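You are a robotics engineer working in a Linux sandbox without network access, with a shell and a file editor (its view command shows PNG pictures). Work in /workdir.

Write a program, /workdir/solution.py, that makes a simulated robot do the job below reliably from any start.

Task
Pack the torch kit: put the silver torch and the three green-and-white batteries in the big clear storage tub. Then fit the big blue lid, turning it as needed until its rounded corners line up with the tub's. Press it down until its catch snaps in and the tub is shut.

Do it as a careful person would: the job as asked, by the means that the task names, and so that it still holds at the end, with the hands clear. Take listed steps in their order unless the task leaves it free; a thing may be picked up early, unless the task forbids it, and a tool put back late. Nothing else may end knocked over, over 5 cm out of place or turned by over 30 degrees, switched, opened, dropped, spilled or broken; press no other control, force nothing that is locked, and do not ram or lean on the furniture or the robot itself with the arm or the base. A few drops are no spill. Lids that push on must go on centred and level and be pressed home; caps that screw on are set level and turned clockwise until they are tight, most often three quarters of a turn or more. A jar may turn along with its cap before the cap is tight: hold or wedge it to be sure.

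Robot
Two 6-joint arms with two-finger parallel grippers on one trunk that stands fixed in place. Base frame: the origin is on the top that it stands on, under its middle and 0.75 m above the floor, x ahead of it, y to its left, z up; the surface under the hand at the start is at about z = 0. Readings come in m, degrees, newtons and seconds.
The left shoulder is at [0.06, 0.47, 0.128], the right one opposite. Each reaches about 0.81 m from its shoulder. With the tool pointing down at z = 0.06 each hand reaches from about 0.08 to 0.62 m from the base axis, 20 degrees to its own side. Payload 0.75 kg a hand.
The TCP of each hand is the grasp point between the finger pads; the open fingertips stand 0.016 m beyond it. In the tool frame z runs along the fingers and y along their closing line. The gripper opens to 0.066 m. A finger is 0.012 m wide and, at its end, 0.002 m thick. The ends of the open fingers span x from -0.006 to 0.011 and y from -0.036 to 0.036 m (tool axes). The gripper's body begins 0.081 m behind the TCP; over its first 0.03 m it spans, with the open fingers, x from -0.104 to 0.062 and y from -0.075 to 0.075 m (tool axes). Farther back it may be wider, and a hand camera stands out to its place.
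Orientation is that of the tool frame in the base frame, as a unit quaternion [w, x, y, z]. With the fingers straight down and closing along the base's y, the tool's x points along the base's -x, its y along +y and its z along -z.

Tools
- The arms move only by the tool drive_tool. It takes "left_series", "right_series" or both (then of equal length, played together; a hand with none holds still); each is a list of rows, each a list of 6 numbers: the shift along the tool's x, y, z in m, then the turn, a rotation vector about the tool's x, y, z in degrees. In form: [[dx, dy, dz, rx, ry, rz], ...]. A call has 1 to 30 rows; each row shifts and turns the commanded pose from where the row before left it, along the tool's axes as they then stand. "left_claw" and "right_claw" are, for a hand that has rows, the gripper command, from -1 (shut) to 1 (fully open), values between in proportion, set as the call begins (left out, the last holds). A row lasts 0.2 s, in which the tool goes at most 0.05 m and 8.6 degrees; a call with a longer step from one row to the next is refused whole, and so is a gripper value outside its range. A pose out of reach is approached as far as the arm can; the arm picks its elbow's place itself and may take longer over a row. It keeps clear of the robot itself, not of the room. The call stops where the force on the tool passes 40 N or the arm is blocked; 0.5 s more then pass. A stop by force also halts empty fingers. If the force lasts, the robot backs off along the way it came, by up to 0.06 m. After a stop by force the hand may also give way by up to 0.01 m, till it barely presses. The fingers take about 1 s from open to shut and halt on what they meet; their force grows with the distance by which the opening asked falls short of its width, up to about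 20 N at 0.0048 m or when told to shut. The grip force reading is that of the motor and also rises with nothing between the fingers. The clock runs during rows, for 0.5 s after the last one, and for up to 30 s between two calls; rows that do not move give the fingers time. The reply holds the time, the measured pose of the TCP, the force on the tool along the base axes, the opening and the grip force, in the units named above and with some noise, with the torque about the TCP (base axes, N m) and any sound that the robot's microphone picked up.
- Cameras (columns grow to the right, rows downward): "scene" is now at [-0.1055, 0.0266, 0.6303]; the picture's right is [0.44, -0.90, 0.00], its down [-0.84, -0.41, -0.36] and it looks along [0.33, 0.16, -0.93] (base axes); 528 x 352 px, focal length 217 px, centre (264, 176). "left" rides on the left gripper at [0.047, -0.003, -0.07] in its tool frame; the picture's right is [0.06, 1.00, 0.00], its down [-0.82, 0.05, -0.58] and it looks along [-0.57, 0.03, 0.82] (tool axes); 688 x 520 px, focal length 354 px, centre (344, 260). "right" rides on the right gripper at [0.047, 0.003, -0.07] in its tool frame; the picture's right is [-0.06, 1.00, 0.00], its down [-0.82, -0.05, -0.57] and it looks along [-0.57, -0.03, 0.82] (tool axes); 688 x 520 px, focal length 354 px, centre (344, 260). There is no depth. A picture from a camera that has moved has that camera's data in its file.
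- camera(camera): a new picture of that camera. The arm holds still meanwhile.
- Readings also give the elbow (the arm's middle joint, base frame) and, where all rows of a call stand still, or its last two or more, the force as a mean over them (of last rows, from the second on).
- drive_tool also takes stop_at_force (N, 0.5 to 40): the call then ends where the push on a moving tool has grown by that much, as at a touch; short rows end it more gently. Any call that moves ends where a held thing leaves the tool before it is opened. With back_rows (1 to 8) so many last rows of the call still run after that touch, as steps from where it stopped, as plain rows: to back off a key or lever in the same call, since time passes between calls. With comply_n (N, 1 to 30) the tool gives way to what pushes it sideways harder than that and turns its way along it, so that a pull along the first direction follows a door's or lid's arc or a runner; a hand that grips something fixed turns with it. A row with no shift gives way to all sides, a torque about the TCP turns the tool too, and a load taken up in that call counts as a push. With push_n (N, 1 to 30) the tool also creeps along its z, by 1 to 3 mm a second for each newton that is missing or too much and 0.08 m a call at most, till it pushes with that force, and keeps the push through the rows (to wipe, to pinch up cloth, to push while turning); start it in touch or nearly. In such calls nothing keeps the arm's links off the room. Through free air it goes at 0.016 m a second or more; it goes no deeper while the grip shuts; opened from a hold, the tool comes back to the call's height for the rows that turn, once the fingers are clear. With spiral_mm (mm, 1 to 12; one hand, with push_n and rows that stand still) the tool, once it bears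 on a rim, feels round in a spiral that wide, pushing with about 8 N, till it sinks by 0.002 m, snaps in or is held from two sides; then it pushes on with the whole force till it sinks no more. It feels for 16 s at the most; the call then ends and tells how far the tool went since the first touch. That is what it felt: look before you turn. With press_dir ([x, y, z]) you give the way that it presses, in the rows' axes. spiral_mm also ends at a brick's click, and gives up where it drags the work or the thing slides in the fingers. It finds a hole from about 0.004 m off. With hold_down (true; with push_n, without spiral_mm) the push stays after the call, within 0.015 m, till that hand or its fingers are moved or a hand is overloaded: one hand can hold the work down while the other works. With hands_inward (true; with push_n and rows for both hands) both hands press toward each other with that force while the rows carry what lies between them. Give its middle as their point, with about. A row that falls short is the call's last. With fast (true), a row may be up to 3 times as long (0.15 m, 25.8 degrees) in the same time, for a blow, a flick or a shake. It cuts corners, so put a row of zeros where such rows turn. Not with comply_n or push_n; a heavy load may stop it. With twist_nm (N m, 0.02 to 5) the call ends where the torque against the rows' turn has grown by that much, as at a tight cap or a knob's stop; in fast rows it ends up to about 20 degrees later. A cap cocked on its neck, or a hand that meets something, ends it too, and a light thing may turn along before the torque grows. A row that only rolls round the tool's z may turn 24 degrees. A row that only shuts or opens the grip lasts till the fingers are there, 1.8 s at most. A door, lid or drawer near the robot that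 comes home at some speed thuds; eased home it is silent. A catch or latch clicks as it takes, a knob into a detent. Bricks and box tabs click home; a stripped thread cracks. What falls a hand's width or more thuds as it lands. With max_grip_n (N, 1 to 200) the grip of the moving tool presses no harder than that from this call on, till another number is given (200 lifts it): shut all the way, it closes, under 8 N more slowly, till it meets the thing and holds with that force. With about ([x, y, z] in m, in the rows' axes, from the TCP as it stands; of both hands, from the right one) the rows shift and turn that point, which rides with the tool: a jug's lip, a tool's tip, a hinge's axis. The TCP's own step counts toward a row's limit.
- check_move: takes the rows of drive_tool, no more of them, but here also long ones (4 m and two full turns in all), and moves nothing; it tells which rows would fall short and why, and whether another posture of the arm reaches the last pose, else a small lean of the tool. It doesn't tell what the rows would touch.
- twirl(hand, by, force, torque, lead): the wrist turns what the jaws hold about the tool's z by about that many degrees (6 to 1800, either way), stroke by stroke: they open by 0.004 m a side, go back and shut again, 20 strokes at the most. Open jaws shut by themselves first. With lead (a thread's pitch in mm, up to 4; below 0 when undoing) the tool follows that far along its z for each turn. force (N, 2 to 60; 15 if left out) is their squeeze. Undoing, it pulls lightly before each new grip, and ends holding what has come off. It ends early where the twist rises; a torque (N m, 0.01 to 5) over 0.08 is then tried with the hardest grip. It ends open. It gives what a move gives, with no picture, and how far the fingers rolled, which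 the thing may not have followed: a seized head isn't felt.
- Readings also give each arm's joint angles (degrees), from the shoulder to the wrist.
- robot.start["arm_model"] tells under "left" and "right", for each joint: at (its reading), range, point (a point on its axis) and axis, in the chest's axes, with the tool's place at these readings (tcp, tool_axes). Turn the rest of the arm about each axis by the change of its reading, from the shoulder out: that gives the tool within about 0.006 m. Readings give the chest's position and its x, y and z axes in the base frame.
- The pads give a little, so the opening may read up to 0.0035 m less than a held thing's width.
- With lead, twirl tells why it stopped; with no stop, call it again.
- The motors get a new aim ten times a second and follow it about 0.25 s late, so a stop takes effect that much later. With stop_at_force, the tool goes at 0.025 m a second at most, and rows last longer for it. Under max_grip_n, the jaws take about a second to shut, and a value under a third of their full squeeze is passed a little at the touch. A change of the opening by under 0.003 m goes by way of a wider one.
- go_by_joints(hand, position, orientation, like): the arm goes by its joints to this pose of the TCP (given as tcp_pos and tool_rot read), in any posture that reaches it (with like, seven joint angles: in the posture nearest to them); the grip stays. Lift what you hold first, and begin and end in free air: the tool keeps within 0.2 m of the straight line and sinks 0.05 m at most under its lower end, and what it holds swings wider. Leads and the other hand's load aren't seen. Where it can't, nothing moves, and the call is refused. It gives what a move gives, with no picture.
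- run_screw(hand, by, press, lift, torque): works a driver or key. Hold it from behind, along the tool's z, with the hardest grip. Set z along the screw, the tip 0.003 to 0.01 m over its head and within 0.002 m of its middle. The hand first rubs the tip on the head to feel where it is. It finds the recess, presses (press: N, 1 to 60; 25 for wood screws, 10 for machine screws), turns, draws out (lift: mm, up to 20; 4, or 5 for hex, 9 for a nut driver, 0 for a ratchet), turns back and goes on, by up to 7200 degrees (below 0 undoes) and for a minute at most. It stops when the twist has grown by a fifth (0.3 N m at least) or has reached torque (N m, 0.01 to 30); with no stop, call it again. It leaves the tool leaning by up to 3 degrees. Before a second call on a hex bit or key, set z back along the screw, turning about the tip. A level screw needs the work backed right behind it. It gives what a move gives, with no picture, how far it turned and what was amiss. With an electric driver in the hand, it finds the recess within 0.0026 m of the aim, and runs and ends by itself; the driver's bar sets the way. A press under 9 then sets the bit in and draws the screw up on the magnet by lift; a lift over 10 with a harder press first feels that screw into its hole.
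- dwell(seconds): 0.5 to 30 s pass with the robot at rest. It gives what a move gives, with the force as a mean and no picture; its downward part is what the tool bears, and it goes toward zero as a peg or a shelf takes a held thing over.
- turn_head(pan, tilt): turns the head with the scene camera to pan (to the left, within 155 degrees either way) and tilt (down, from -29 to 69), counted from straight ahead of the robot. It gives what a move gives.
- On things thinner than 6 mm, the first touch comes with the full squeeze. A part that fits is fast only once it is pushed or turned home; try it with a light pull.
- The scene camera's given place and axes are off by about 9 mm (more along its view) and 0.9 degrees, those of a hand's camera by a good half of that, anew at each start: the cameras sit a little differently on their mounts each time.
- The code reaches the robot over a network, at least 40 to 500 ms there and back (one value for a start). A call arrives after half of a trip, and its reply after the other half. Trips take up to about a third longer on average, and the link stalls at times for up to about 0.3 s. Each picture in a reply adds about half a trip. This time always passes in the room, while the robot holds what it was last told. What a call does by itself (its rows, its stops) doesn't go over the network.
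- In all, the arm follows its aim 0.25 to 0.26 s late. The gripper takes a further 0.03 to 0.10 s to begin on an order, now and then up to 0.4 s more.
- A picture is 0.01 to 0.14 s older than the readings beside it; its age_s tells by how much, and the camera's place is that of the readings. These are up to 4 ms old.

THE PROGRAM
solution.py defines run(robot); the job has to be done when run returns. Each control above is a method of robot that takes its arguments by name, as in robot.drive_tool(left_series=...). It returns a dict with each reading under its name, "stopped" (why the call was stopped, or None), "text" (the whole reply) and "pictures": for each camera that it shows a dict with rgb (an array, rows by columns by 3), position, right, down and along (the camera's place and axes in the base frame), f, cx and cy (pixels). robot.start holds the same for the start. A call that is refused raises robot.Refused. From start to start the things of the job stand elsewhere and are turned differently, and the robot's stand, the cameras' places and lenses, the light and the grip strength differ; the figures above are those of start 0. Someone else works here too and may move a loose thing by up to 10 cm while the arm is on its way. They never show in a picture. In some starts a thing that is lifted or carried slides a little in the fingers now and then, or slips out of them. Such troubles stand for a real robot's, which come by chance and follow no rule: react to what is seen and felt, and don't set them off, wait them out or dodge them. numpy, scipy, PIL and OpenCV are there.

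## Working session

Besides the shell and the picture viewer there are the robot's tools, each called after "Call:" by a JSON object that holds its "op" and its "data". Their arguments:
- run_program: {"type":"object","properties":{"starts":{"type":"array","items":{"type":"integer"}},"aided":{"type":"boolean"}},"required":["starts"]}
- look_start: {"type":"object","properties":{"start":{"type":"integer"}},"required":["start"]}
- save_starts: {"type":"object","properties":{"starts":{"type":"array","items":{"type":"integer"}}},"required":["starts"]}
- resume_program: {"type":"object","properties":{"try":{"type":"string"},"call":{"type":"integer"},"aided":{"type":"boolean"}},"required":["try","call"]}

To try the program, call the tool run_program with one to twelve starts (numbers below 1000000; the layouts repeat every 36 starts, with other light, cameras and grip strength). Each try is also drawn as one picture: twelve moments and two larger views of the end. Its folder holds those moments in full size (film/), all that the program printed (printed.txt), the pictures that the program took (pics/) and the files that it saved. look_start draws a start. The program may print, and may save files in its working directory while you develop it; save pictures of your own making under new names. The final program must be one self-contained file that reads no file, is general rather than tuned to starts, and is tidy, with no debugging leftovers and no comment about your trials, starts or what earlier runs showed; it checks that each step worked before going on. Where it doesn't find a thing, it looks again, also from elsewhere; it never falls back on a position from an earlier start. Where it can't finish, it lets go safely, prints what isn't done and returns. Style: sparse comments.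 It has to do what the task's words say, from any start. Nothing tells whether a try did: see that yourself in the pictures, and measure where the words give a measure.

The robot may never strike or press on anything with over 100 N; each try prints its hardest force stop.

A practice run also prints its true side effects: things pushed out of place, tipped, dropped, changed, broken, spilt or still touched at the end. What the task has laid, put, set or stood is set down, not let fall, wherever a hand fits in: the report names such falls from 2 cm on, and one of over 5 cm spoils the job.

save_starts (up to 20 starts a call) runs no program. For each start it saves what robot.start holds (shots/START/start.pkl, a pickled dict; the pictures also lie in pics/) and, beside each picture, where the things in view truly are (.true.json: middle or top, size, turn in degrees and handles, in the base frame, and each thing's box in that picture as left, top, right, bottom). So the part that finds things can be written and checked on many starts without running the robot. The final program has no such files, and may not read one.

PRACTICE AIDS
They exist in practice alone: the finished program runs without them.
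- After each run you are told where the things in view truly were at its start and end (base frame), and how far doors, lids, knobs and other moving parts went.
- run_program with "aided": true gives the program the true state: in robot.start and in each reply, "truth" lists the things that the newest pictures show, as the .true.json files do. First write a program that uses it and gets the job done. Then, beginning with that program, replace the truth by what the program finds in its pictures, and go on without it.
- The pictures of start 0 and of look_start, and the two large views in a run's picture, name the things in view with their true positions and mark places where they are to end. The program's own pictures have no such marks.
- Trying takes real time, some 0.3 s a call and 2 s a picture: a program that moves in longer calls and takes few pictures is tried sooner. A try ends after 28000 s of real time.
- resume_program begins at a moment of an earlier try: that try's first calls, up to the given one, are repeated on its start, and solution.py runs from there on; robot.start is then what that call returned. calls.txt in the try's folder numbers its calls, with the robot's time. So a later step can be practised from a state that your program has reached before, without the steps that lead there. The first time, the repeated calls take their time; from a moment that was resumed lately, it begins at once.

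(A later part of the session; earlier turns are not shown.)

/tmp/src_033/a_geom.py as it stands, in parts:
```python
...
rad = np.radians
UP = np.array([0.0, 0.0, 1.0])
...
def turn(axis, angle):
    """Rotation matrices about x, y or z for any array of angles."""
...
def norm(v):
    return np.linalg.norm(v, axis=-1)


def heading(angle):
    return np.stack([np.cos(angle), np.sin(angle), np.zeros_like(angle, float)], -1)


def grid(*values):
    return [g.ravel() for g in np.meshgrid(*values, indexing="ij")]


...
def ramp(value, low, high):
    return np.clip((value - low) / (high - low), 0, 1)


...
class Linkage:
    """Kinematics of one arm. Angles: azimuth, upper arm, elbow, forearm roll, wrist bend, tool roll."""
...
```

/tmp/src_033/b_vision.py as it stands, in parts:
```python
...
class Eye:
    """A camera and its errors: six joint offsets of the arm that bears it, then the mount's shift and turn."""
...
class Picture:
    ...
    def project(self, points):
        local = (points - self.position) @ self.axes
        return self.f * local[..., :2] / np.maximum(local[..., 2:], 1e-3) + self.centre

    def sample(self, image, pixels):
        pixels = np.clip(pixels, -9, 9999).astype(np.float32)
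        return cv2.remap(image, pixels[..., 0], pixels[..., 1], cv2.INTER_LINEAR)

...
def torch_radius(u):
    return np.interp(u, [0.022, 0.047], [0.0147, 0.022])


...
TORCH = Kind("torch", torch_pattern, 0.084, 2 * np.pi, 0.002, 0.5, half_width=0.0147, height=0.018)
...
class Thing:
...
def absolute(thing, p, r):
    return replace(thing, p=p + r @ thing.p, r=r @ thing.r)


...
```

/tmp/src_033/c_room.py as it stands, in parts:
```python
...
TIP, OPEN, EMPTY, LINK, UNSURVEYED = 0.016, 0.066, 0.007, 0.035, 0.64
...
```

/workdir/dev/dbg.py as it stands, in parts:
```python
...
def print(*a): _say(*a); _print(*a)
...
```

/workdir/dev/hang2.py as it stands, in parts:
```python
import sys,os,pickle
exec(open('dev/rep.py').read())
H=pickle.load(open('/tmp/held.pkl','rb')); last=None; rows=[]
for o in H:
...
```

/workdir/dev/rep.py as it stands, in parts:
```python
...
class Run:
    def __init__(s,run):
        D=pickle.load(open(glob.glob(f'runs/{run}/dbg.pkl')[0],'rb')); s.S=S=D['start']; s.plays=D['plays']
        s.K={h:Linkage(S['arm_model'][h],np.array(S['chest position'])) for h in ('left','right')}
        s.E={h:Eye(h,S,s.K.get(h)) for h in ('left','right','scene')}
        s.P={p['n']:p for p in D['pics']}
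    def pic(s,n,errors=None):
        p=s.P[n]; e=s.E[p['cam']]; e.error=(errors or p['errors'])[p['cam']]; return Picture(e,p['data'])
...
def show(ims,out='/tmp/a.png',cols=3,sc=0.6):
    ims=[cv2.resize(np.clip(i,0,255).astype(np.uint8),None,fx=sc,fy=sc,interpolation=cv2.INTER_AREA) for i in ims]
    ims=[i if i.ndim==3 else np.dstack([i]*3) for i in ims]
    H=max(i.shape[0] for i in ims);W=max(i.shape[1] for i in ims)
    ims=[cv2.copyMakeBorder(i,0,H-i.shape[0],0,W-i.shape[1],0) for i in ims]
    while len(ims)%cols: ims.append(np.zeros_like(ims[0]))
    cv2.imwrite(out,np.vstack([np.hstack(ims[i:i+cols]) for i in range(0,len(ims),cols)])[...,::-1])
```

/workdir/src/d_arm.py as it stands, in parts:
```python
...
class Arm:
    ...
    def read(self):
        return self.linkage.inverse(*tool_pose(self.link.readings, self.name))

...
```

View /tmp/a.png

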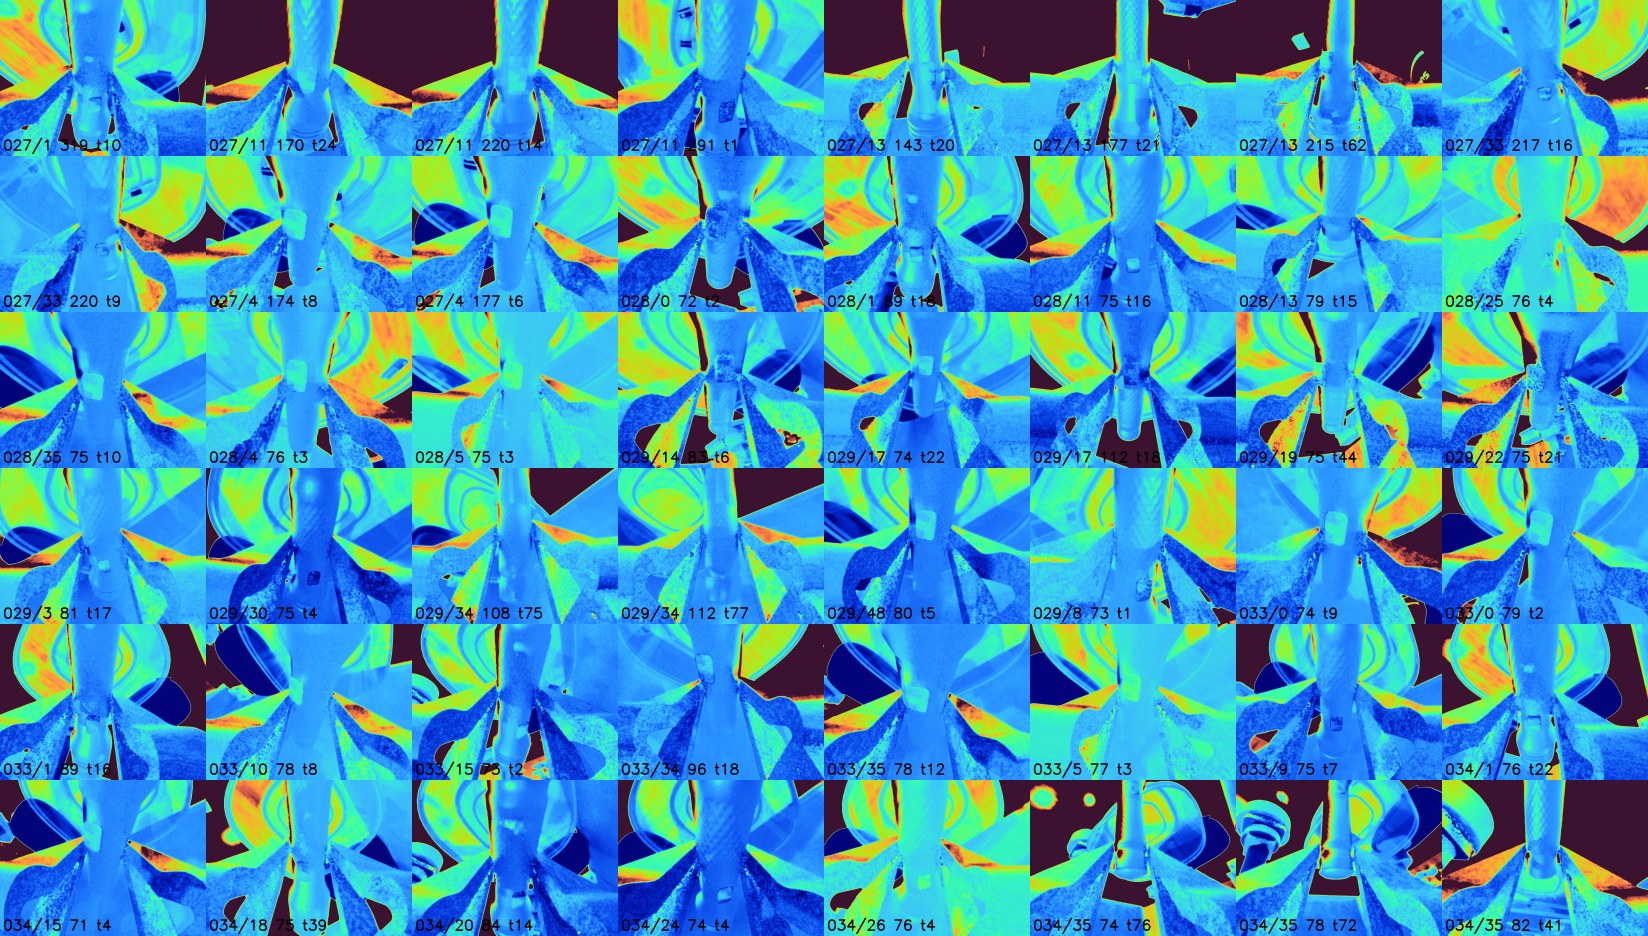

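```bash
cd /workdir; cat > dev/hang3.py <<'E'
exec(open('dev/rep.py').read())
H=pickle.load(open('/tmp/held.pkl','rb'))
def sides(pic):
    log=cv2.GaussianBlur(np.log(pic.rgb+8),(0,0),2.5)
    maps=np.dstack([log[...,2]-log[...,0],0.5*log[...,1]])
    dx,dy=(norm(np.gradient(maps,axis=k)) for k in (1,0))
    dark=ndimage.minimum_filter1d(cv2.GaussianBlur(pic.g,(0,0),2),15,1)<22
    return ((ramp(dx-1.5*dy,0.001,0.012)-0.25)*~dark).astype(np.float32)
def hanging(pic,load,p,r):
    pivot,slide,sink,aside=grid(rad(np.arange(-96,97,6)),np.arange(-0.063,0.064,0.009),[-0.002,0.002,0.006],np.arange(-0.004,0.0041,0.001))
    axes=turn('y',pivot)@load.r
    held=load.p-(load.p@load.r[:,0])*load.r[:,0]
    mid=held+np.column_stack([0*sink,aside,sink])+slide[:,None]*axes[...,0]
    u=np.linspace(-1,1,40)*TORCH.half_length
    centres=mid[:,None]+u[:,None]*axes[:,None,:,0]
    m=sides(pic); score=0
    for s in (-1,1):
        pts=(centres+s*1.02*torch_radius(u)[:,None]*[0,1,0])@r.T+p
        px=pic.project(pts)
        score=score+(pic.sample(m,px)*np.minimum(np.abs(np.gradient(px[...,1],axis=1)),40)).sum(1)
    k=score.argmax()
    return Thing(TORCH,mid[k],axes[k],score[k]),np.degrees(pivot[k]),slide[k],sink[k],aside[k],score,pivot,slide,m
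ims=[]
for o in H:
    S=o['start'] or Run(o['run']).S
    K=Linkage(S['arm_model'][o['h']],np.array(S['chest position'])); E=Eye(o['h'],S,K); E.error=o['err']; pic=Picture(E,o['data'])
    p,r=o['p'],o['r']; t=o['t']; ax=heading(rad(t['yaw']))
    sg=np.sign(r[:,0]@ax)
    a=np.cross(r[:,1],UP); a/=norm(a); a*=np.sign(a@ax); al=r.T@a
    load=Thing(TORCH,0.015*al,np.column_stack([al,np.cross(np.cross(al,[0,1,0]),al),np.cross(al,[0,1,0])]))
    t0=time.time(); th,pv,sl,sk,asd,score,P,SL,m=hanging(pic,load,p,r); w=absolute(th,p,r)
    lowest=lambda c,dz:min(c-dz*0.084,c+dz*0.084)
    level=score[(np.abs(P)<rad(31))&(np.abs(SL-0.015)<0.025)].max()
    print('%s %d true tilt %d dz %.0f | fit tilt %.0f dz %.0f slide %.0f sink %.0f aside %.0f score %.0f level %.0f t %.1f'%(o['run'],o['n'],t['tilt'],(t['centre'][2]-p[2])*1e3,np.degrees(np.arcsin(w.r[2,0])),(w.p[2]-p[2])*1e3,sl*1e3,sk*1e3,asd*1e3,th.score,level,time.time()-t0))
    im=np.ascontiguousarray(np.clip(o['data']['rgb']*1.5,0,255).astype(np.uint8)); u=np.linspace(-1,1,40)*0.084
    for s in (-1,1):
        for q in pic.project(w.p+np.outer(u,w.r[:,0])+s*torch_radius(u)[:,None]*r[:,1]): cv2.circle(im,(int(q[0]),int(q[1])),4,(255,0,0),-1)
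    ims.append(cv2.putText(im,'%s t%d %d'%(o['run'].replace('_start','/'),t['tilt'],np.degrees(np.arcsin(w.r[2,0]))),(10,500),0,1.6,(255,255,0),3))
show(ims[:48],cols=8,sc=0.3)
E
python dev/hang3.py
```

```text
027_start1 319 true tilt 10 dz 2 | fit tilt 6 dz -1 slide 9 sink 2 aside 2 score 411 level 411 t 0.4
027_start11 170 true tilt 24 dz 0 | fit tilt 6 dz -7 slide -9 sink 6 aside 1 score 463 level 463 t 0.3
027_start11 220 true tilt 14 dz 1 | fit tilt 6 dz -5 slide 9 sink 6 aside 0 score 477 level 477 t 0.3
027_start11 291 true tilt 1 dz 4 | fit tilt 6 dz -0 slide 18 sink 2 aside 1 score 367 level 367 t 0.3
027_start13 143 true tilt 20 dz -3 | fit tilt 48 dz 1 slide 9 sink 6 aside -3 score 345 level 319 t 0.2
027_start13 177 true tilt 21 dz -2 | fit tilt 24 dz -2 slide 9 sink 6 aside 1 score 432 level 432 t 0.4
027_start13 215 true tilt 62 dz -12 | fit tilt 60 dz 2 slide 9 sink 6 aside -1 score 408 level 236 t 0.3
027_start33 217 true tilt 16 dz 1 | fit tilt 6 dz 1 slide -9 sink -2 aside 1 score 290 level 290 t 0.3
027_start33 220 true tilt 9 dz 1 | fit tilt -71 dz -28 slide 27 sink 2 aside 2 score 355 level 293 t 0.2
027_start4 174 true tilt 8 dz 4 | fit tilt -53 dz 2 slide -9 sink 6 aside -4 score 228 level 227 t 0.3
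027_start4 177 true tilt 6 dz 3 | fit tilt -60 dz 2 slide 0 sink -2 aside -4 score 280 level 217 t 0.3
028_start0 72 true tilt 2 dz 2 | fit tilt -0 dz 2 slide 9 sink -2 aside 0 score 313 level 313 t 0.3
028_start1 89 true tilt 18 dz -2 | fit tilt 6 dz -3 slide 27 sink 6 aside 2 score 428 level 428 t 0.3
028_start11 75 true tilt 16 dz -1 | fit tilt 12 dz -10 slide -18 sink 6 aside 1 score 318 level 269 t 0.3
028_start13 79 true tilt 15 dz -8 | fit tilt -85 dz -29 slide 27 sink 2 aside 0 score 239 level 169 t 0.3
028_start25 76 true tilt 4 dz 2 | fit tilt 0 dz -2 slide 27 sink 2 aside -2 score 317 level 317 t 0.3
028_start35 75 true tilt 10 dz 0 | fit tilt -87 dz 30 slide -36 sink 6 aside -1 score 298 level 169 t 0.3
028_start4 76 true tilt 3 dz 4 | fit tilt -6 dz -3 slide 9 sink 2 aside 1 score 369 level 369 t 0.3
028_start5 75 true tilt 3 dz 3 | fit tilt -87 dz -7 slide 9 sink -2 aside -1 score 305 level 226 t 0.4
029_start14 83 true tilt 6 dz -4 | fit tilt -6 dz -7 slide 18 sink 6 aside 0 score 314 level 314 t 0.3
029_start17 74 true tilt 22 dz -19 | fit tilt -83 dz -7 slide 9 sink -2 aside -1 score 300 level 188 t 0.3
029_start17 112 true tilt 18 dz -1 | fit tilt -0 dz -6 slide 9 sink 6 aside 2 score 382 level 382 t 0.3
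029_start19 75 true tilt 44 dz -4 | fit tilt 6 dz -5 slide 9 sink 6 aside 0 score 294 level 294 t 0.3
029_start22 75 true tilt 21 dz -1 | fit tilt -12 dz -9 slide 18 sink 6 aside 0 score 200 level 200 t 0.3
029_start3 81 true tilt 17 dz -3 | fit tilt 12 dz -0 slide 9 sink 2 aside 0 score 293 level 293 t 0.3
029_start30 75 true tilt 4 dz 0 | fit tilt 18 dz -1 slide -9 sink -2 aside 2 score 347 level 347 t 0.3
029_start34 108 true tilt 75 dz -30 | fit tilt -54 dz -31 slide 36 sink 2 aside 0 score 379 level 162 t 0.3
029_start34 112 true tilt 77 dz -31 | fit tilt -48 dz -33 slide 36 sink 6 aside 1 score 344 level 185 t 0.3
029_start48 80 true tilt 5 dz 3 | fit tilt 0 dz 2 slide 9 sink -2 aside 1 score 309 level 309 t 0.3
029_start8 73 true tilt 1 dz 6 | fit tilt 6 dz 1 slide -9 sink -2 aside 0 score 370 level 370 t 0.3
033_start0 74 true tilt 9 dz 3 | fit tilt -80 dz -6 slide 0 sink 6 aside 0 score 250 level 217 t 0.3
033_start0 79 true tilt 2 dz 3 | fit tilt -54 dz -13 slide 18 sink -2 aside 2 score 295 level 254 t 0.3
033_start1 89 true tilt 16 dz 1 | fit tilt 6 dz -3 slide 27 sink 6 aside 1 score 469 level 469 t 0.3
033_start10 78 true tilt 8 dz -4 | fit tilt -71 dz 11 slide -9 sink -2 aside -1 score 319 level 128 t 0.3
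033_start15 73 true tilt 2 dz -1 | fit tilt 0 dz -1 slide 27 sink 2 aside 2 score 364 level 364 t 0.3
033_start34 96 true tilt 18 dz -6 | fit tilt -12 dz -7 slide 27 sink 2 aside 0 score 291 level 291 t 0.3
033_start35 78 true tilt 12 dz 1 | fit tilt -81 dz 25 slide -27 sink 2 aside -1 score 314 level 94 t 0.2
033_start5 77 true tilt 3 dz 3 | fit tilt -42 dz -12 slide 9 sink 6 aside -2 score 271 level 262 t 0.3
033_start9 75 true tilt 7 dz -1 | fit tilt 6 dz -5 slide 9 sink 6 aside 0 score 313 level 313 t 0.3
034_start1 76 true tilt 22 dz -1 | fit tilt 18 dz -8 slide -18 sink 2 aside 0 score 311 level 310 t 0.3
034_start15 71 true tilt 4 dz -2 | fit tilt -78 dz -28 slide 27 sink 2 aside -1 score 300 level 161 t 0.3
034_start18 75 true tilt 39 dz -4 | fit tilt 18 dz -1 slide -9 sink -2 aside -1 score 390 level 390 t 0.3
034_start20 84 true tilt 14 dz 3 | fit tilt 0 dz -1 slide 18 sink 2 aside 3 score 384 level 384 t 0.3
034_start24 74 true tilt 4 dz 3 | fit tilt 0 dz 2 slide -18 sink -2 aside 2 score 271 level 268 t 0.3
034_start26 76 true tilt 4 dz 4 | fit tilt 6 dz -2 slide -36 sink -2 aside -1 score 307 level 295 t 0.3
034_start35 74 true tilt 76 dz -74 | fit tilt 81 dz 21 slide 27 sink 6 aside 1 score 362 level 61 t 0.2
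034_start35 78 true tilt 72 dz -73 | fit tilt -73 dz -27 slide 27 sink 2 aside 1 score 444 level 62 t 0.3
034_start35 82 true tilt 41 dz -38 | fit tilt -83 dz -7 slide 9 sink -2 aside -1 score 461 level 272 t 0.3
034_start5 74 true tilt 3 dz 3 | fit tilt -88 dz -29 slide 27 sink 2 aside 0 score 378 level 222 t 0.3
```

View /tmp/a.png

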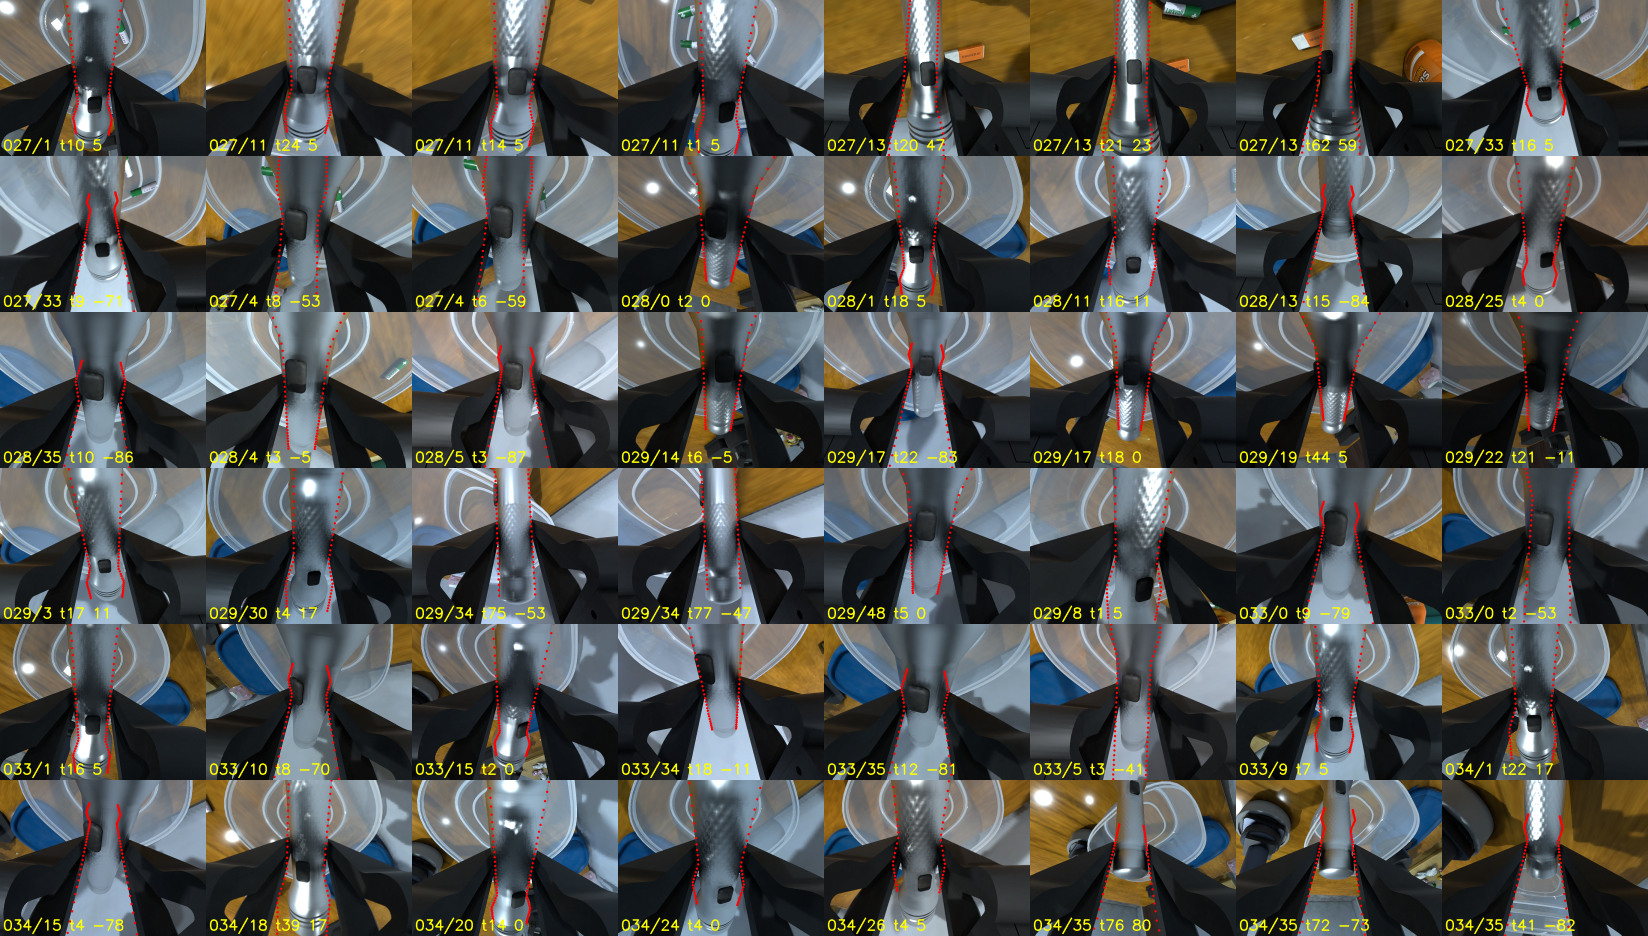

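```bash
cd /workdir; python - <<'E'
s=open('dev/hang3.py').read()
s=s.replace("    m=sides(pic); score=0\n","    m=sides(pic); score=0\n    m[int(pic.project(p+r@[0.006,0,TIP])[1])-8:]=0\n")
s=s.replace("*~dark","")
s=s.replace("np.arange(-0.004,0.0041,0.001)","np.arange(-0.004,0.0041,0.0007)")
s=s.replace("    k=score.argmax()\n","    score=score-12*np.abs(pivot)-300*np.abs(slide-0.015)\n    k=score.argmax()\n")
open('dev/hang3.py','w').write(s)
E
python dev/hang3.py
```

```text
027_start1 319 true tilt 10 dz 2 | fit tilt 6 dz 4 slide 18 sink -2 aside 2 score 294 level 294 t 0.5
027_start11 170 true tilt 24 dz 0 | fit tilt 0 dz -2 slide 9 sink 2 aside -0 score 306 level 306 t 0.4
027_start11 220 true tilt 14 dz 1 | fit tilt 6 dz -3 slide 27 sink 6 aside 2 score 308 level 308 t 0.3
027_start11 291 true tilt 1 dz 4 | fit tilt -0 dz 2 slide 9 sink -2 aside -0 score 266 level 266 t 0.3
027_start13 143 true tilt 20 dz -3 | fit tilt 36 dz 5 slide 18 sink 6 aside -2 score 271 level 271 t 0.4
027_start13 177 true tilt 21 dz -2 | fit tilt 30 dz -1 slide 9 sink 6 aside 2 score 280 level 280 t 0.4
027_start13 215 true tilt 62 dz -12 | fit tilt 48 dz 1 slide 9 sink 6 aside 1 score 273 level 117 t 0.4
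027_start33 217 true tilt 16 dz 1 | fit tilt -0 dz -6 slide 9 sink 6 aside -0 score 254 level 254 t 0.4
027_start33 220 true tilt 9 dz 1 | fit tilt 30 dz 2 slide 9 sink 2 aside 3 score 244 level 244 t 0.5
027_start4 174 true tilt 8 dz 4 | fit tilt -6 dz -4 slide 27 sink 2 aside -2 score 200 level 200 t 0.4
027_start4 177 true tilt 6 dz 3 | fit tilt 6 dz -0 slide 18 sink 2 aside 0 score 205 level 205 t 0.4
028_start0 72 true tilt 2 dz 2 | fit tilt -0 dz -2 slide 9 sink 2 aside 2 score 213 level 213 t 0.5
028_start1 89 true tilt 18 dz -2 | fit tilt -6 dz -3 slide -27 sink 6 aside 1 score 298 level 293 t 0.4
028_start11 75 true tilt 16 dz -1 | fit tilt 18 dz 6 slide 27 sink 2 aside 0 score 264 level 264 t 0.5
028_start13 79 true tilt 15 dz -8 | fit tilt -18 dz -17 slide 36 sink 6 aside 2 score 185 level 185 t 0.4
028_start25 76 true tilt 4 dz 2 | fit tilt 6 dz 5 slide 27 sink -2 aside -3 score 275 level 275 t 0.4
028_start35 75 true tilt 10 dz 0 | fit tilt 12 dz -2 slide 18 sink 6 aside -3 score 153 level 153 t 0.4
028_start4 76 true tilt 3 dz 4 | fit tilt 6 dz -4 slide 18 sink 6 aside 1 score 238 level 238 t 0.4
028_start5 75 true tilt 3 dz 3 | fit tilt -30 dz -3 slide 9 sink -2 aside -1 score 207 level 207 t 0.4
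029_start14 83 true tilt 6 dz -4 | fit tilt -11 dz -7 slide 9 sink 6 aside 0 score 262 level 262 t 0.4
029_start17 74 true tilt 22 dz -19 | fit tilt -0 dz 2 slide 63 sink -2 aside 3 score 154 level 144 t 0.4
029_start17 112 true tilt 18 dz -1 | fit tilt -0 dz -6 slide 9 sink 6 aside 2 score 209 level 209 t 0.4
029_start19 75 true tilt 44 dz -4 | fit tilt -22 dz -14 slide 18 sink 6 aside -4 score 228 level 228 t 0.4
029_start22 75 true tilt 21 dz -1 | fit tilt -17 dz -7 slide 18 sink 2 aside 0 score 226 level 226 t 0.3
029_start3 81 true tilt 17 dz -3 | fit tilt 18 dz 2 slide 0 sink -2 aside -0 score 243 level 243 t 0.3
029_start30 75 true tilt 4 dz 0 | fit tilt 12 dz 2 slide 18 sink 2 aside 2 score 253 level 253 t 0.4
029_start34 108 true tilt 75 dz -30 | fit tilt -72 dz -49 slide 54 sink -2 aside 0 score 206 level 96 t 0.4
029_start34 112 true tilt 77 dz -31 | fit tilt -66 dz -39 slide 45 sink -2 aside 1 score 235 level 136 t 0.4
029_start48 80 true tilt 5 dz 3 | fit tilt -18 dz -12 slide 18 sink 6 aside -3 score 217 level 217 t 0.4
029_start8 73 true tilt 1 dz 6 | fit tilt 6 dz 1 slide -9 sink -2 aside -0 score 278 level 278 t 0.3
033_start0 74 true tilt 9 dz 3 | fit tilt -0 dz 2 slide 18 sink -2 aside 2 score 178 level 178 t 0.3
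033_start0 79 true tilt 2 dz 3 | fit tilt -18 dz -6 slide 27 sink -2 aside -0 score 215 level 215 t 0.4
033_start1 89 true tilt 16 dz 1 | fit tilt 6 dz -4 slide 18 sink 6 aside 2 score 322 level 322 t 0.4
033_start10 78 true tilt 8 dz -4 | fit tilt -11 dz -9 slide 18 sink 6 aside -0 score 87 level 87 t 0.4
033_start15 73 true tilt 2 dz -1 | fit tilt -6 dz -9 slide 36 sink 6 aside 2 score 216 level 216 t 0.4
033_start34 96 true tilt 18 dz -6 | fit tilt -18 dz -7 slide 18 sink 2 aside -1 score 247 level 247 t 0.3
033_start35 78 true tilt 12 dz 1 | fit tilt -0 dz -2 slide 27 sink 2 aside -3 score 100 level 100 t 0.3
033_start5 77 true tilt 3 dz 3 | fit tilt -12 dz -6 slide 18 sink 2 aside -1 score 218 level 218 t 0.3
033_start9 75 true tilt 7 dz -1 | fit tilt 12 dz 6 slide 36 sink 2 aside -0 score 249 level 249 t 0.4
034_start1 76 true tilt 22 dz -1 | fit tilt 6 dz -6 slide 0 sink 6 aside -0 score 275 level 275 t 0.4
034_start15 71 true tilt 4 dz -2 | fit tilt -41 dz -4 slide 9 sink -2 aside -1 score 173 level 161 t 0.3
034_start18 75 true tilt 39 dz -4 | fit tilt 18 dz 4 slide 18 sink 2 aside -0 score 239 level 239 t 0.3
034_start20 84 true tilt 14 dz 3 | fit tilt 6 dz 3 slide 0 sink -2 aside 4 score 267 level 267 t 0.3
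034_start24 74 true tilt 4 dz 3 | fit tilt 0 dz 2 slide 27 sink -2 aside 2 score 203 level 203 t 0.4
034_start26 76 true tilt 4 dz 4 | fit tilt -6 dz -5 slide 27 sink 2 aside -1 score 247 level 247 t 0.3
034_start35 74 true tilt 76 dz -74 | fit tilt 81 dz -50 slide -45 sink 6 aside -1 score 179 level 71 t 0.3
034_start35 78 true tilt 72 dz -73 | fit tilt 73 dz -58 slide -54 sink 6 aside -1 score 185 level 72 t 0.3
034_start35 82 true tilt 41 dz -38 | fit tilt -60 dz -25 slide 27 sink 2 aside -1 score 306 level 265 t 0.3
034_start5 74 true tilt 3 dz 3 | fit tilt -18 dz -5 slide 9 sink 2 aside -1 score 174 level 174 t 0.3
```

View /tmp/a.png

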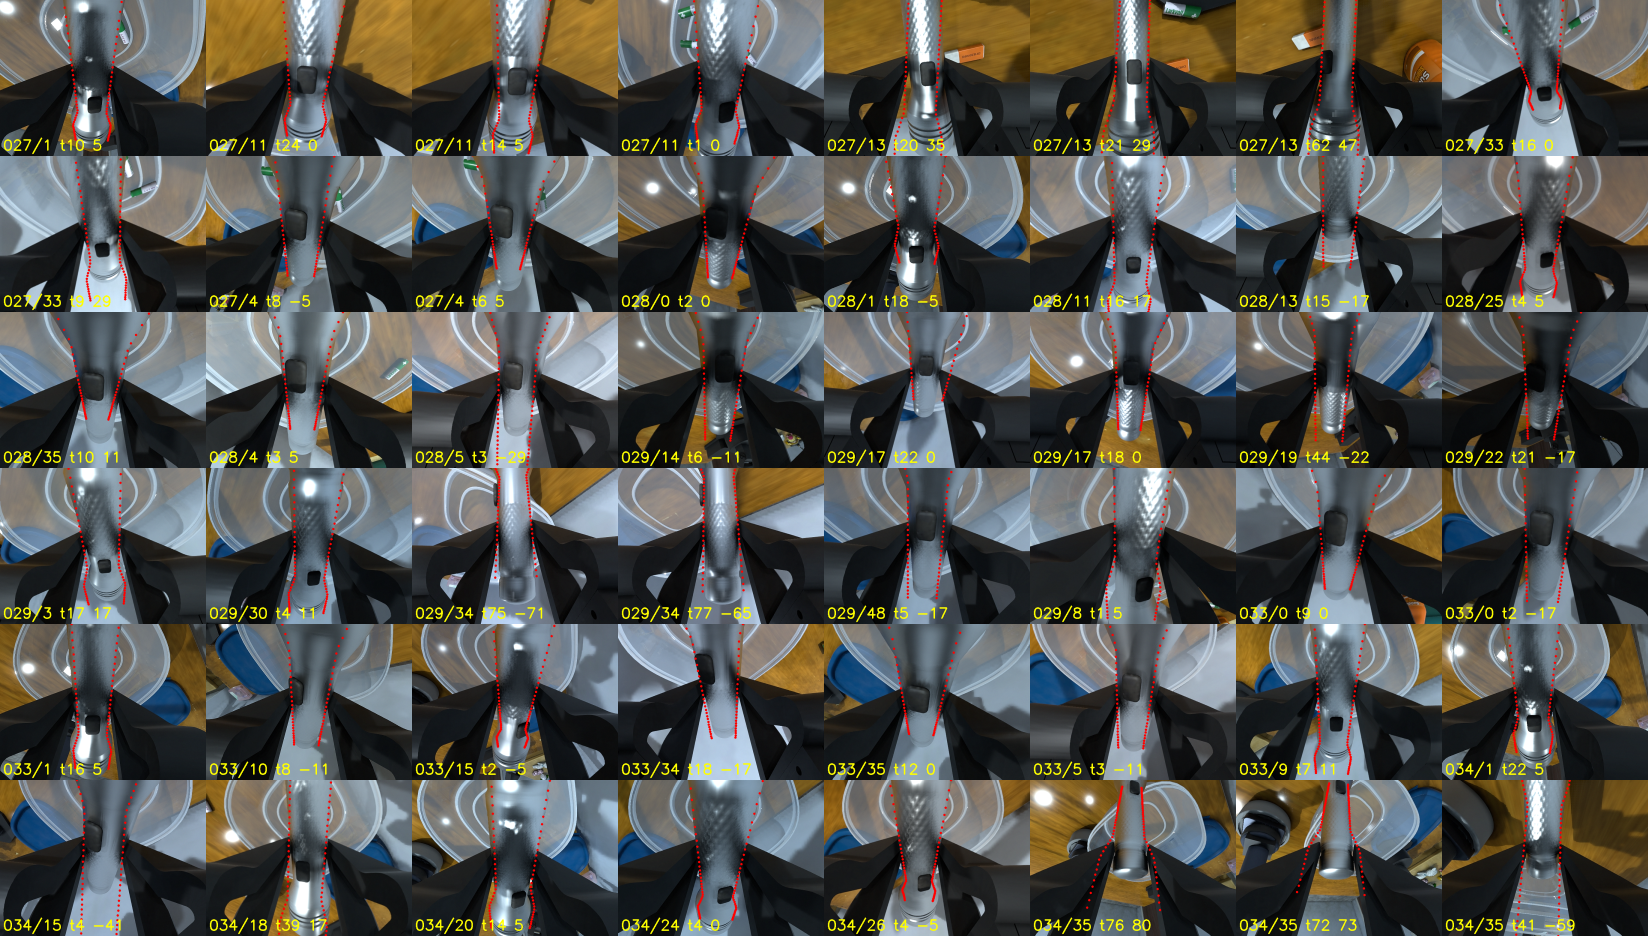

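```bash
cd /workdir; python dev/pl.py 034_start5:95-110; python dev/pl.py 034_start5:155-170; cat dev/pl.py dev/ck.py dev/why.py dev/trk.py; grep -n "159\|drag\|shove" runs/033_start5/log.txt | cut -c1-220 | head -40
```

```text
034_start5
95 r3  aim [212. 441. 132.] to [212. 441. 129.] dq [-0.1  1.1 -0.1 -0.1  0.1 -0.2] F [ 8. -1. -1.] w36.0 ko 50/48 
96 r9  aim [208. 434.  85.] to [210. 431.  84.] dq [ 0.   0.2 -0.3 -0.4 -0.4 -0.5] F [ 1. -1.  4.] w36.0 ko 33/34 
98 r11 20 aim [187. 450.  40.] to [188. 447.  40.] dq [-0.8  0.2 -0.4 -0.1  0.1 -0.4] F [ 1. -2.  6.] w36.0 ko 11/12 
99 r6 20 aim [179. 455.  25.] to [181. 454.  27.] dq [-0.1  0.1 -0.6 -0.   0.6 -0.4] F [ 2. -2.  7.] w36.0 ko 4/6 
100 r5 13 aim [177. 457.  17.] to [181. 455.  26.] dq [-0.1 -1.1 -1.4 -0.3  2.5  0.7] F [ 4. -5. 14.] w35.9 ko 3/6 
101 r2  aim [181. 455.  26.] to [179. 456.  28.] dq [ 0.1  0.1 -0.2  0.1  1.4  0.3] F [-6.  1. -6.] w35.8 ko 6/3 
102 r5  aim [181. 455.  26.] to [179. 456.  29.] dq [ 0.2  0.  -0.4 -0.   1.5  0.3] F [-4.  1. -6.] w20.9 ko 7/6 
103 r6 13 aim [177. 456.  17.] to [184. 454.  23.] dq [ 0.5 -0.8 -1.4 -0.2  1.4  0.8] F [ 4. -2. 11.] w21.3 ko 4/9 
104 r2  aim [184. 454.  23.] to [185. 454.  25.] dq [ 0.2  0.  -0.5  0.   0.7  0.3] F [-4.  2. -6.] w21.1 ko 9/11 
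105 r5  aim [184. 454.  23.] to [186. 454.  25.] dq [ 0.1 -0.  -0.5  0.1  0.7  0.3] F [ 0. -1. -6.] w11.9 ko 10/11 
106 r9  aim [223. 447.  28.] to [225. 446.  30.] dq [-0.1 -0.4 -0.3 -0.1  0.2  0.4] F [-11.   2.   2.] w11.9 ko 47/48 
107 r4  aim [223. 447.  28.] to [225. 446.  31.] dq [ 0.2 -0.4 -0.4 -0.2  0.3  0.7] F [-6.  2. -1.] w25.9 ko 46/48 
108 r11  aim [228. 444.  87.] to [228. 444.  83.] dq [-0.1  1.9 -0.4  0.   0.  -0.1] F [ -0.   0. -11.] w25.9 ko 53/53 
109 r1  aim [228. 444.  87.] to [229. 443.  83.] dq [ 0.   1.8 -0.4 -0.2  0.   0.2] F [ 1. -1. -9.] w65.9 ko 50/50 
110 r7  aim [145. 346. 128.] to [151. 346. 126.] dq [ 1.1  1.8 -0.9  0.4  0.   0.8] F [ 8. -6. -2.] w65.9 ko 29/31 
034_start5
155 r3  aim [216. 434. 114.] to [218. 434. 108.] dq [-0.4  1.9 -0.2  0.3 -0.3 -0.5] F [ 9. -2. -1.] w35.8 ko 43/42 
156 r8  aim [209. 433.  84.] to [212. 432.  83.] dq [ 0.1  0.8 -0.6 -0.1  0.  -0.5] F [ 1. -1.  6.] w35.8 ko 34/36 
158 r11 20 aim [187. 450.  40.] to [188. 449.  41.] dq [-0.1  0.3 -0.5 -0.2  0.3  0.2] F [ 3. -2.  8.] w35.8 ko 11/12 
159 r6 20 aim [179. 455.  25.] to [181. 454.  26.] dq [-0.1  0.2 -0.6 -0.1  0.4  0.2] F [ 2. -2.  8.] w35.8 ko 4/6 
160 r5 13 aim [176. 457.  17.] to [181. 454.  26.] dq [-0.2 -1.  -1.6 -0.4  2.7  0.5] F [ 2. -1.  7.] w35.8 ko 2/6 
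161 r2  aim [181. 454.  26.] to [180. 455.  31.] dq [-0.   0.1 -0.8 -0.   2.1 -0. ] F [-6.  4. -5.] w35.8 ko 6/5 
162 r5  aim [181. 454.  26.] to [181. 454.  31.] dq [-0.1  0.  -0.9 -0.1  2.1  0.1] F [-5.  1. -2.] w21.0 ko 7/7 
163 r7 13 aim [176. 457.  17.] to [183. 453.  23.] dq [-0.5 -0.5 -1.7 -0.2  1.8 -0.2] F [ 0. -0. -0.] w20.9 ko 4/8 row 7 (left hand): 
164 r3 26 aim [178. 455.  19.] to [182. 455.  23.] dq [ 0.1 -0.4 -0.9  0.2  1.1 -0. ] F [-4.  2.  6.] w21.4 ko 4/8 row 3 (left hand): 
165 r5  aim [182. 455.  23.] to [182. 456.  24.] dq [-0.   0.1 -0.1  0.3  0.5  0.1] F [-1.  2.  9.] w13.3 ko 8/9 
166 r9  aim [219. 449.  27.] to [217. 448.  27.] dq [ 0.2 -0.2  0.3 -0.8 -0.3  0.4] F [-11.   2.   1.] w12.0 ko 44/42 
167 r4  aim [219. 449.  27.] to [218. 448.  27.] dq [ 0.3  0.1  0.1 -0.6 -0.2  0.5] F [-4.  2. -0.] w26.2 ko 43/42 
168 r11  aim [221. 446.  83.] to [219. 447.  76.] dq [ 0.   1.7  0.4  0.  -0.6  0. ] F [ -1.  -1. -10.] w26.2 ko 46/43 
169 r1  aim [221. 446.  83.] to [219. 446.  77.] dq [ 0.   1.5  0.4 -0.1 -0.6  0.3] F [  1.  -1. -10.] w66.1 ko 42/39 
170 r5  aim [228. 407. 105.] to [225. 409.  98.] dq [ 0.1  1.7  0.4 -0.   0.1 -0.1] F [-0.  0. -8.] w66.1 ko 63/58 
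exec(open('dev/rep.py').read())
for a in sys.argv[1:]:
    run,ns=a.split(':'); lo,hi=map(int,ns.split('-')); R=Run(run); print(run)
    for p in R.plays:
        if lo<=p['n']<=hi:
            K=R.K[p['arm']]; f=lambda q:K.forward(q+p['err'][:6]); bare=np.vstack([finger_spheres(p['w']),PALM])
            g=lambda q:(to_spheres(carried(bare,*K.forward(q[None]))-K.shoulder*[1,1,0],[KEEP_OUT])-bare[:,3]).min()*1e3
            print(p['n'],'r%d'%(len(p['aims'])-1),p['o'].get('stop_at_force',''),'aim',(f(p['aims'][-1])[0]*1e3).round(),'to',(f(p['after'])[0]*1e3).round(),'dq',np.degrees(p['after']-p['aims'][-1]),'F',np.round(p['F']),'w%.1f'%(p['w']*1e3),'ko %.0f/%.0f'%(g(p['aims'][-1]),g(p['after'])),(p['stopped'] or '')[11:30])
exec(open('dev/off.py').read().split("if __name__")[0])
import types
def from_ckpt(run,n):
    C=pickle.load(open('runs/%s/ckpt.pkl'%run,'rb')); job=Job(types.SimpleNamespace(start=dict(C['start'])))
    c=[c for c in C['ckpt'] if c['n']<=n][-1]
    mk=lambda d:d and Thing({k.name:k for k in (TUB,LID,TORCH,BATTERY)}[d[0]],*d[1:])
    for e in [job.head]+[a.eye for a in job.arms]: e.error=c['errors'][e.name]
    for a,aim in zip(job.arms,c['aims']): a.margin=0.02; setq(a,aim); a.reaches=lambda *a:True
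    r=job.room; r.tub,r.lid,r.things,r.clutter,r.wall=mk(c['tub']),mk(c['lid']),[mk(t) for t in c['things']],c['clutter'],c['wall']
    return job
def gp(x): return ' '.join('%d'%v for v in (x*1e3).round().clip(-99,99))
if __name__=='__main__':
  for a in sys.argv[1:]:
    run,n,x,y=a.split(':'); job=from_ckpt(run,int(n)); L=job.arms[0]; room=job.room; P=np.array([float(x),float(y),7])/1e3
    th=min(room.things,key=lambda t:norm(t.p-P)); th.p=P; print(a,'yaw %d'%np.degrees(yaw_of(th.r)))
    t0=time.time(); w=job.plan_shove(th,[t for t in job.loose() if t.kind is BATTERY and t is not th])
    if w:
        g,S=w; t=absolute(g.load,S.p,S.r); u=S.stroke/norm(S.stroke); sh=np.vstack([np.linspace(0,w,9) for w in (S.lead,S.stroke)])
        print('  shove',desc(g.station),desc(S),'skew %d'%np.degrees(np.arccos(min(1,abs(t.r[:,0]@th.r[:,0])))),(S.p*1e3).round(),(S.stroke*1e3).round(),gp(room.gaps(L,L.linkage.inverse(S.p+sh,S.r),g.width,g.load,[th,g.thing],True).min(0)),'%.0fs'%(time.time()-t0))
    g=job.plan_drag(th)
    if g: print('  grip',desc(g.station),g.opening,gp(room.gaps(L,L.linkage.inverse(g.station.p,g.station.r)[None],g.opening,None,[th],True)[0]))
exec(open('dev/ck.py').read().split("if __name__=='__main__':")[0])
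run,n,x,y=sys.argv[1].split(':'); job=from_ckpt(run,int(n)); L=job.arms[0]; room=job.room; P=np.array([float(x),float(y),7])/1e3
th=min(room.things,key=lambda t:norm(t.p-P)); th.p=P; print('yaw %d'%np.degrees(yaw_of(th.r)),[(t.kind.name,(t.p*1e3).round(),round(np.degrees(yaw_of(t.r)))) for t in room.things],[(c[:,:2].mean(0)*1e3).round() for c in room.clutter], np.degrees(L.eye.error[:6]))
REC=[]
_st=Arm.stations
def st(self,p,r,lead,cost,opening,load=None,ignore=(),keep=120,stroke=0.0):
    lead,stroke=np.broadcast_to(lead,p.shape),np.broadcast_to(stroke,p.shape)
    q=self.linkage.inverse(p,r); G=room.gaps(self,q,opening,load,ignore,True)
    for i in np.argsort(-G.min(1))[:150]:
        sh=np.vstack([np.linspace(0,w,5) for w in (lead[i],stroke[i])]); g=room.gaps(self,self.linkage.inverse(p[i]+sh,r[i]),opening,load,ignore,True)
        REC.append((g.min(),G[i],g[:5].min(0),g[5:].min(0),cost[i],p[i],r[i],stroke[i],opening,load))
    return _st(self,p,r,lead,cost,opening,load,ignore,keep,stroke)
def report(k=6):
    for m,g0,g1,g2,cost,p,r,s,o,load in sorted(REC,key=lambda t:-t[0])[:k]:
        print('  %.1f at[%s] lead[%s] stroke[%s] c%.1f p%s z%s roll %d o%.0f s%s'%(m*1e3,gp(g0),gp(g1),gp(g2),cost,(p*1e3).round(),(r[:,2]*100).round(),np.degrees(np.arcsin(r[2,1])),o*1e3,(s*1e3).round()))
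    REC.clear()
helpers=[t for t in job.loose() if t.kind is BATTERY and t is not th]; holds={}
for h in helpers:
    for g in sorted(grips(L,h,BY_ONE_END),key=lambda g:g.station.cost): holds.setdefault((*np.round(np.abs(g.load.p),3),g.load.p[0]>0),g)
print('holds',[((g.load.p*1e3).round(),round(g.station.cost,1)) for g in holds.values()])
Arm.stations=st
print('drag'); job.plan_drag(th); report()
print('shove')
for g in holds.values():
    if g.load.p[2]>0.006: shoves(g,th)
report(10)
exec(open('dev/rep.py').read())
for run in sys.argv[1:]:
    R=Run(run); last=[]; print(run)
    for n,p in R.P.items():
        for t in R.true(n,BATTERY):
            k=(round(t.p[0]*1e3),round(t.p[1]*1e3),round(np.degrees(yaw_of(t.r))))
            if norm(t.p[:2]-[.06,.47])<0.16 and t.p[2]<0.012 and not any(abs(k[0]-l[0])+abs(k[1]-l[1])<2 and abs(k[2]-l[2])<3 for l in last): print('  ',n,k); last.append(k)
12:[ 246 #91]  drag? ('left elbow 117 c2.7 lean 42 roll 0', 0.032)
19:[ 299 #118]  drag? ('left elbow 117 c2.9 lean 42 roll 8', 0.032)
20:[ 312 #122]  shove ('left elbow 119 c0.5 lean 21 roll 0', 'left elbow 124 c1.5 lean 24 roll 12', array([ 62., 332.,  19.]), array([ 61., -21.,   0.]))
23:[ 335 #132]  shove ('left elbow 124 c0.1 lean 14 roll 0', 'left elbow 126 c2.5 lean 27 roll 24', array([ 63., 333.,  21.]), array([ 61., -22.,   0.]))
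29:[ 412 #171]  drag? ('left elbow 123 c6.9 lean 31 roll 24', 0.036)
30:[ 422 #175]  shove ('left elbow 120 c0.9 lean 21 roll 0', 'left elbow 124 c7.5 lean 21 roll 0', array([212., 460.,  17.]), array([-13., -29.,   0.]))
31:[ 438 #179]  see l battery at [159. 449.   7.] err [-0.7  0.1  0. ] yaw -1.8 sc 0.63 el 58
32:[ 443 #181]  drag? ('left elbow 123 c6.5 lean 31 roll 24', 0.036)
33:[ 447 #184]  see l battery at [159. 449.   7.] err [-0.8 -0.4  0. ] yaw -2.3 sc 0.61 el 45
34:[ 474 #197]  dragged
36:[ 486 #202]  drag? ('left elbow 122 c5.9 lean 41 roll 24', 0.032)
37:[ 497 #206]  shove ('left elbow 129 c0.2 lean 7 roll 0', 'left elbow 128 c1.1 lean 7 roll 0', array([141., 327.,  17.]), array([-44., -11.,   0.]))
40:[ 519 #216]  shove ('left elbow 129 c0.1 lean 7 roll 0', 'left elbow 129 c1.0 lean 7 roll 0', array([142., 329.,  17.]), array([-43., -12.,   0.]))
46:[ 593 #254]  drag? ('left elbow 125 c1.5 lean 24 roll 12', 0.032)
53:[ 673 #291]  drag? ('left elbow 122 c8.2 lean 31 roll 24', 0.036)
54:[ 684 #295]  shove ('left elbow 125 c0.2 lean 14 roll 0', 'left elbow 126 c3.3 lean 18 roll 12', array([184., 392.,  19.]), array([40., 52.,  0.]))
57:[ 715 #306]  shove ('left elbow 124 c0.4 lean 14 roll 0', 'left elbow 126 c3.2 lean 18 roll 12', array([183., 390.,  19.]), array([41., 50.,  0.]))
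63:[ 842 #353]  drag? ('left elbow 121 c7.2 lean 41 roll 24', 0.032)
64:[ 854 #357]  shove ('left elbow 125 c0.2 lean 14 roll 0', 'left elbow 125 c2.3 lean 18 roll 12', array([203., 427.,  19.]), array([14., 29.,  0.]))
67:[ 889 #368]  shove ('left elbow 124 c1.1 lean 14 roll 0', 'left elbow 125 c1.8 lean 18 roll 12', array([202., 426.,  19.]), array([14., 29.,  0.]))
73:[1019 #415]  drag? ('left elbow 121 c5.1 lean 38 roll 16', 0.036)
74:[1029 #419]  shove ('left elbow 125 c0.6 lean 14 roll 0', 'left elbow 125 c3.8 lean 27 roll 24', array([212., 448.,  21.]), array([15., 28.,  0.]))
77:[1058 #429]  shove ('left elbow 125 c2.2 lean 14 roll 0', 'left elbow 125 c3.6 lean 27 roll 24', array([213., 448.,  21.]), array([14., 29.,  0.]))
```

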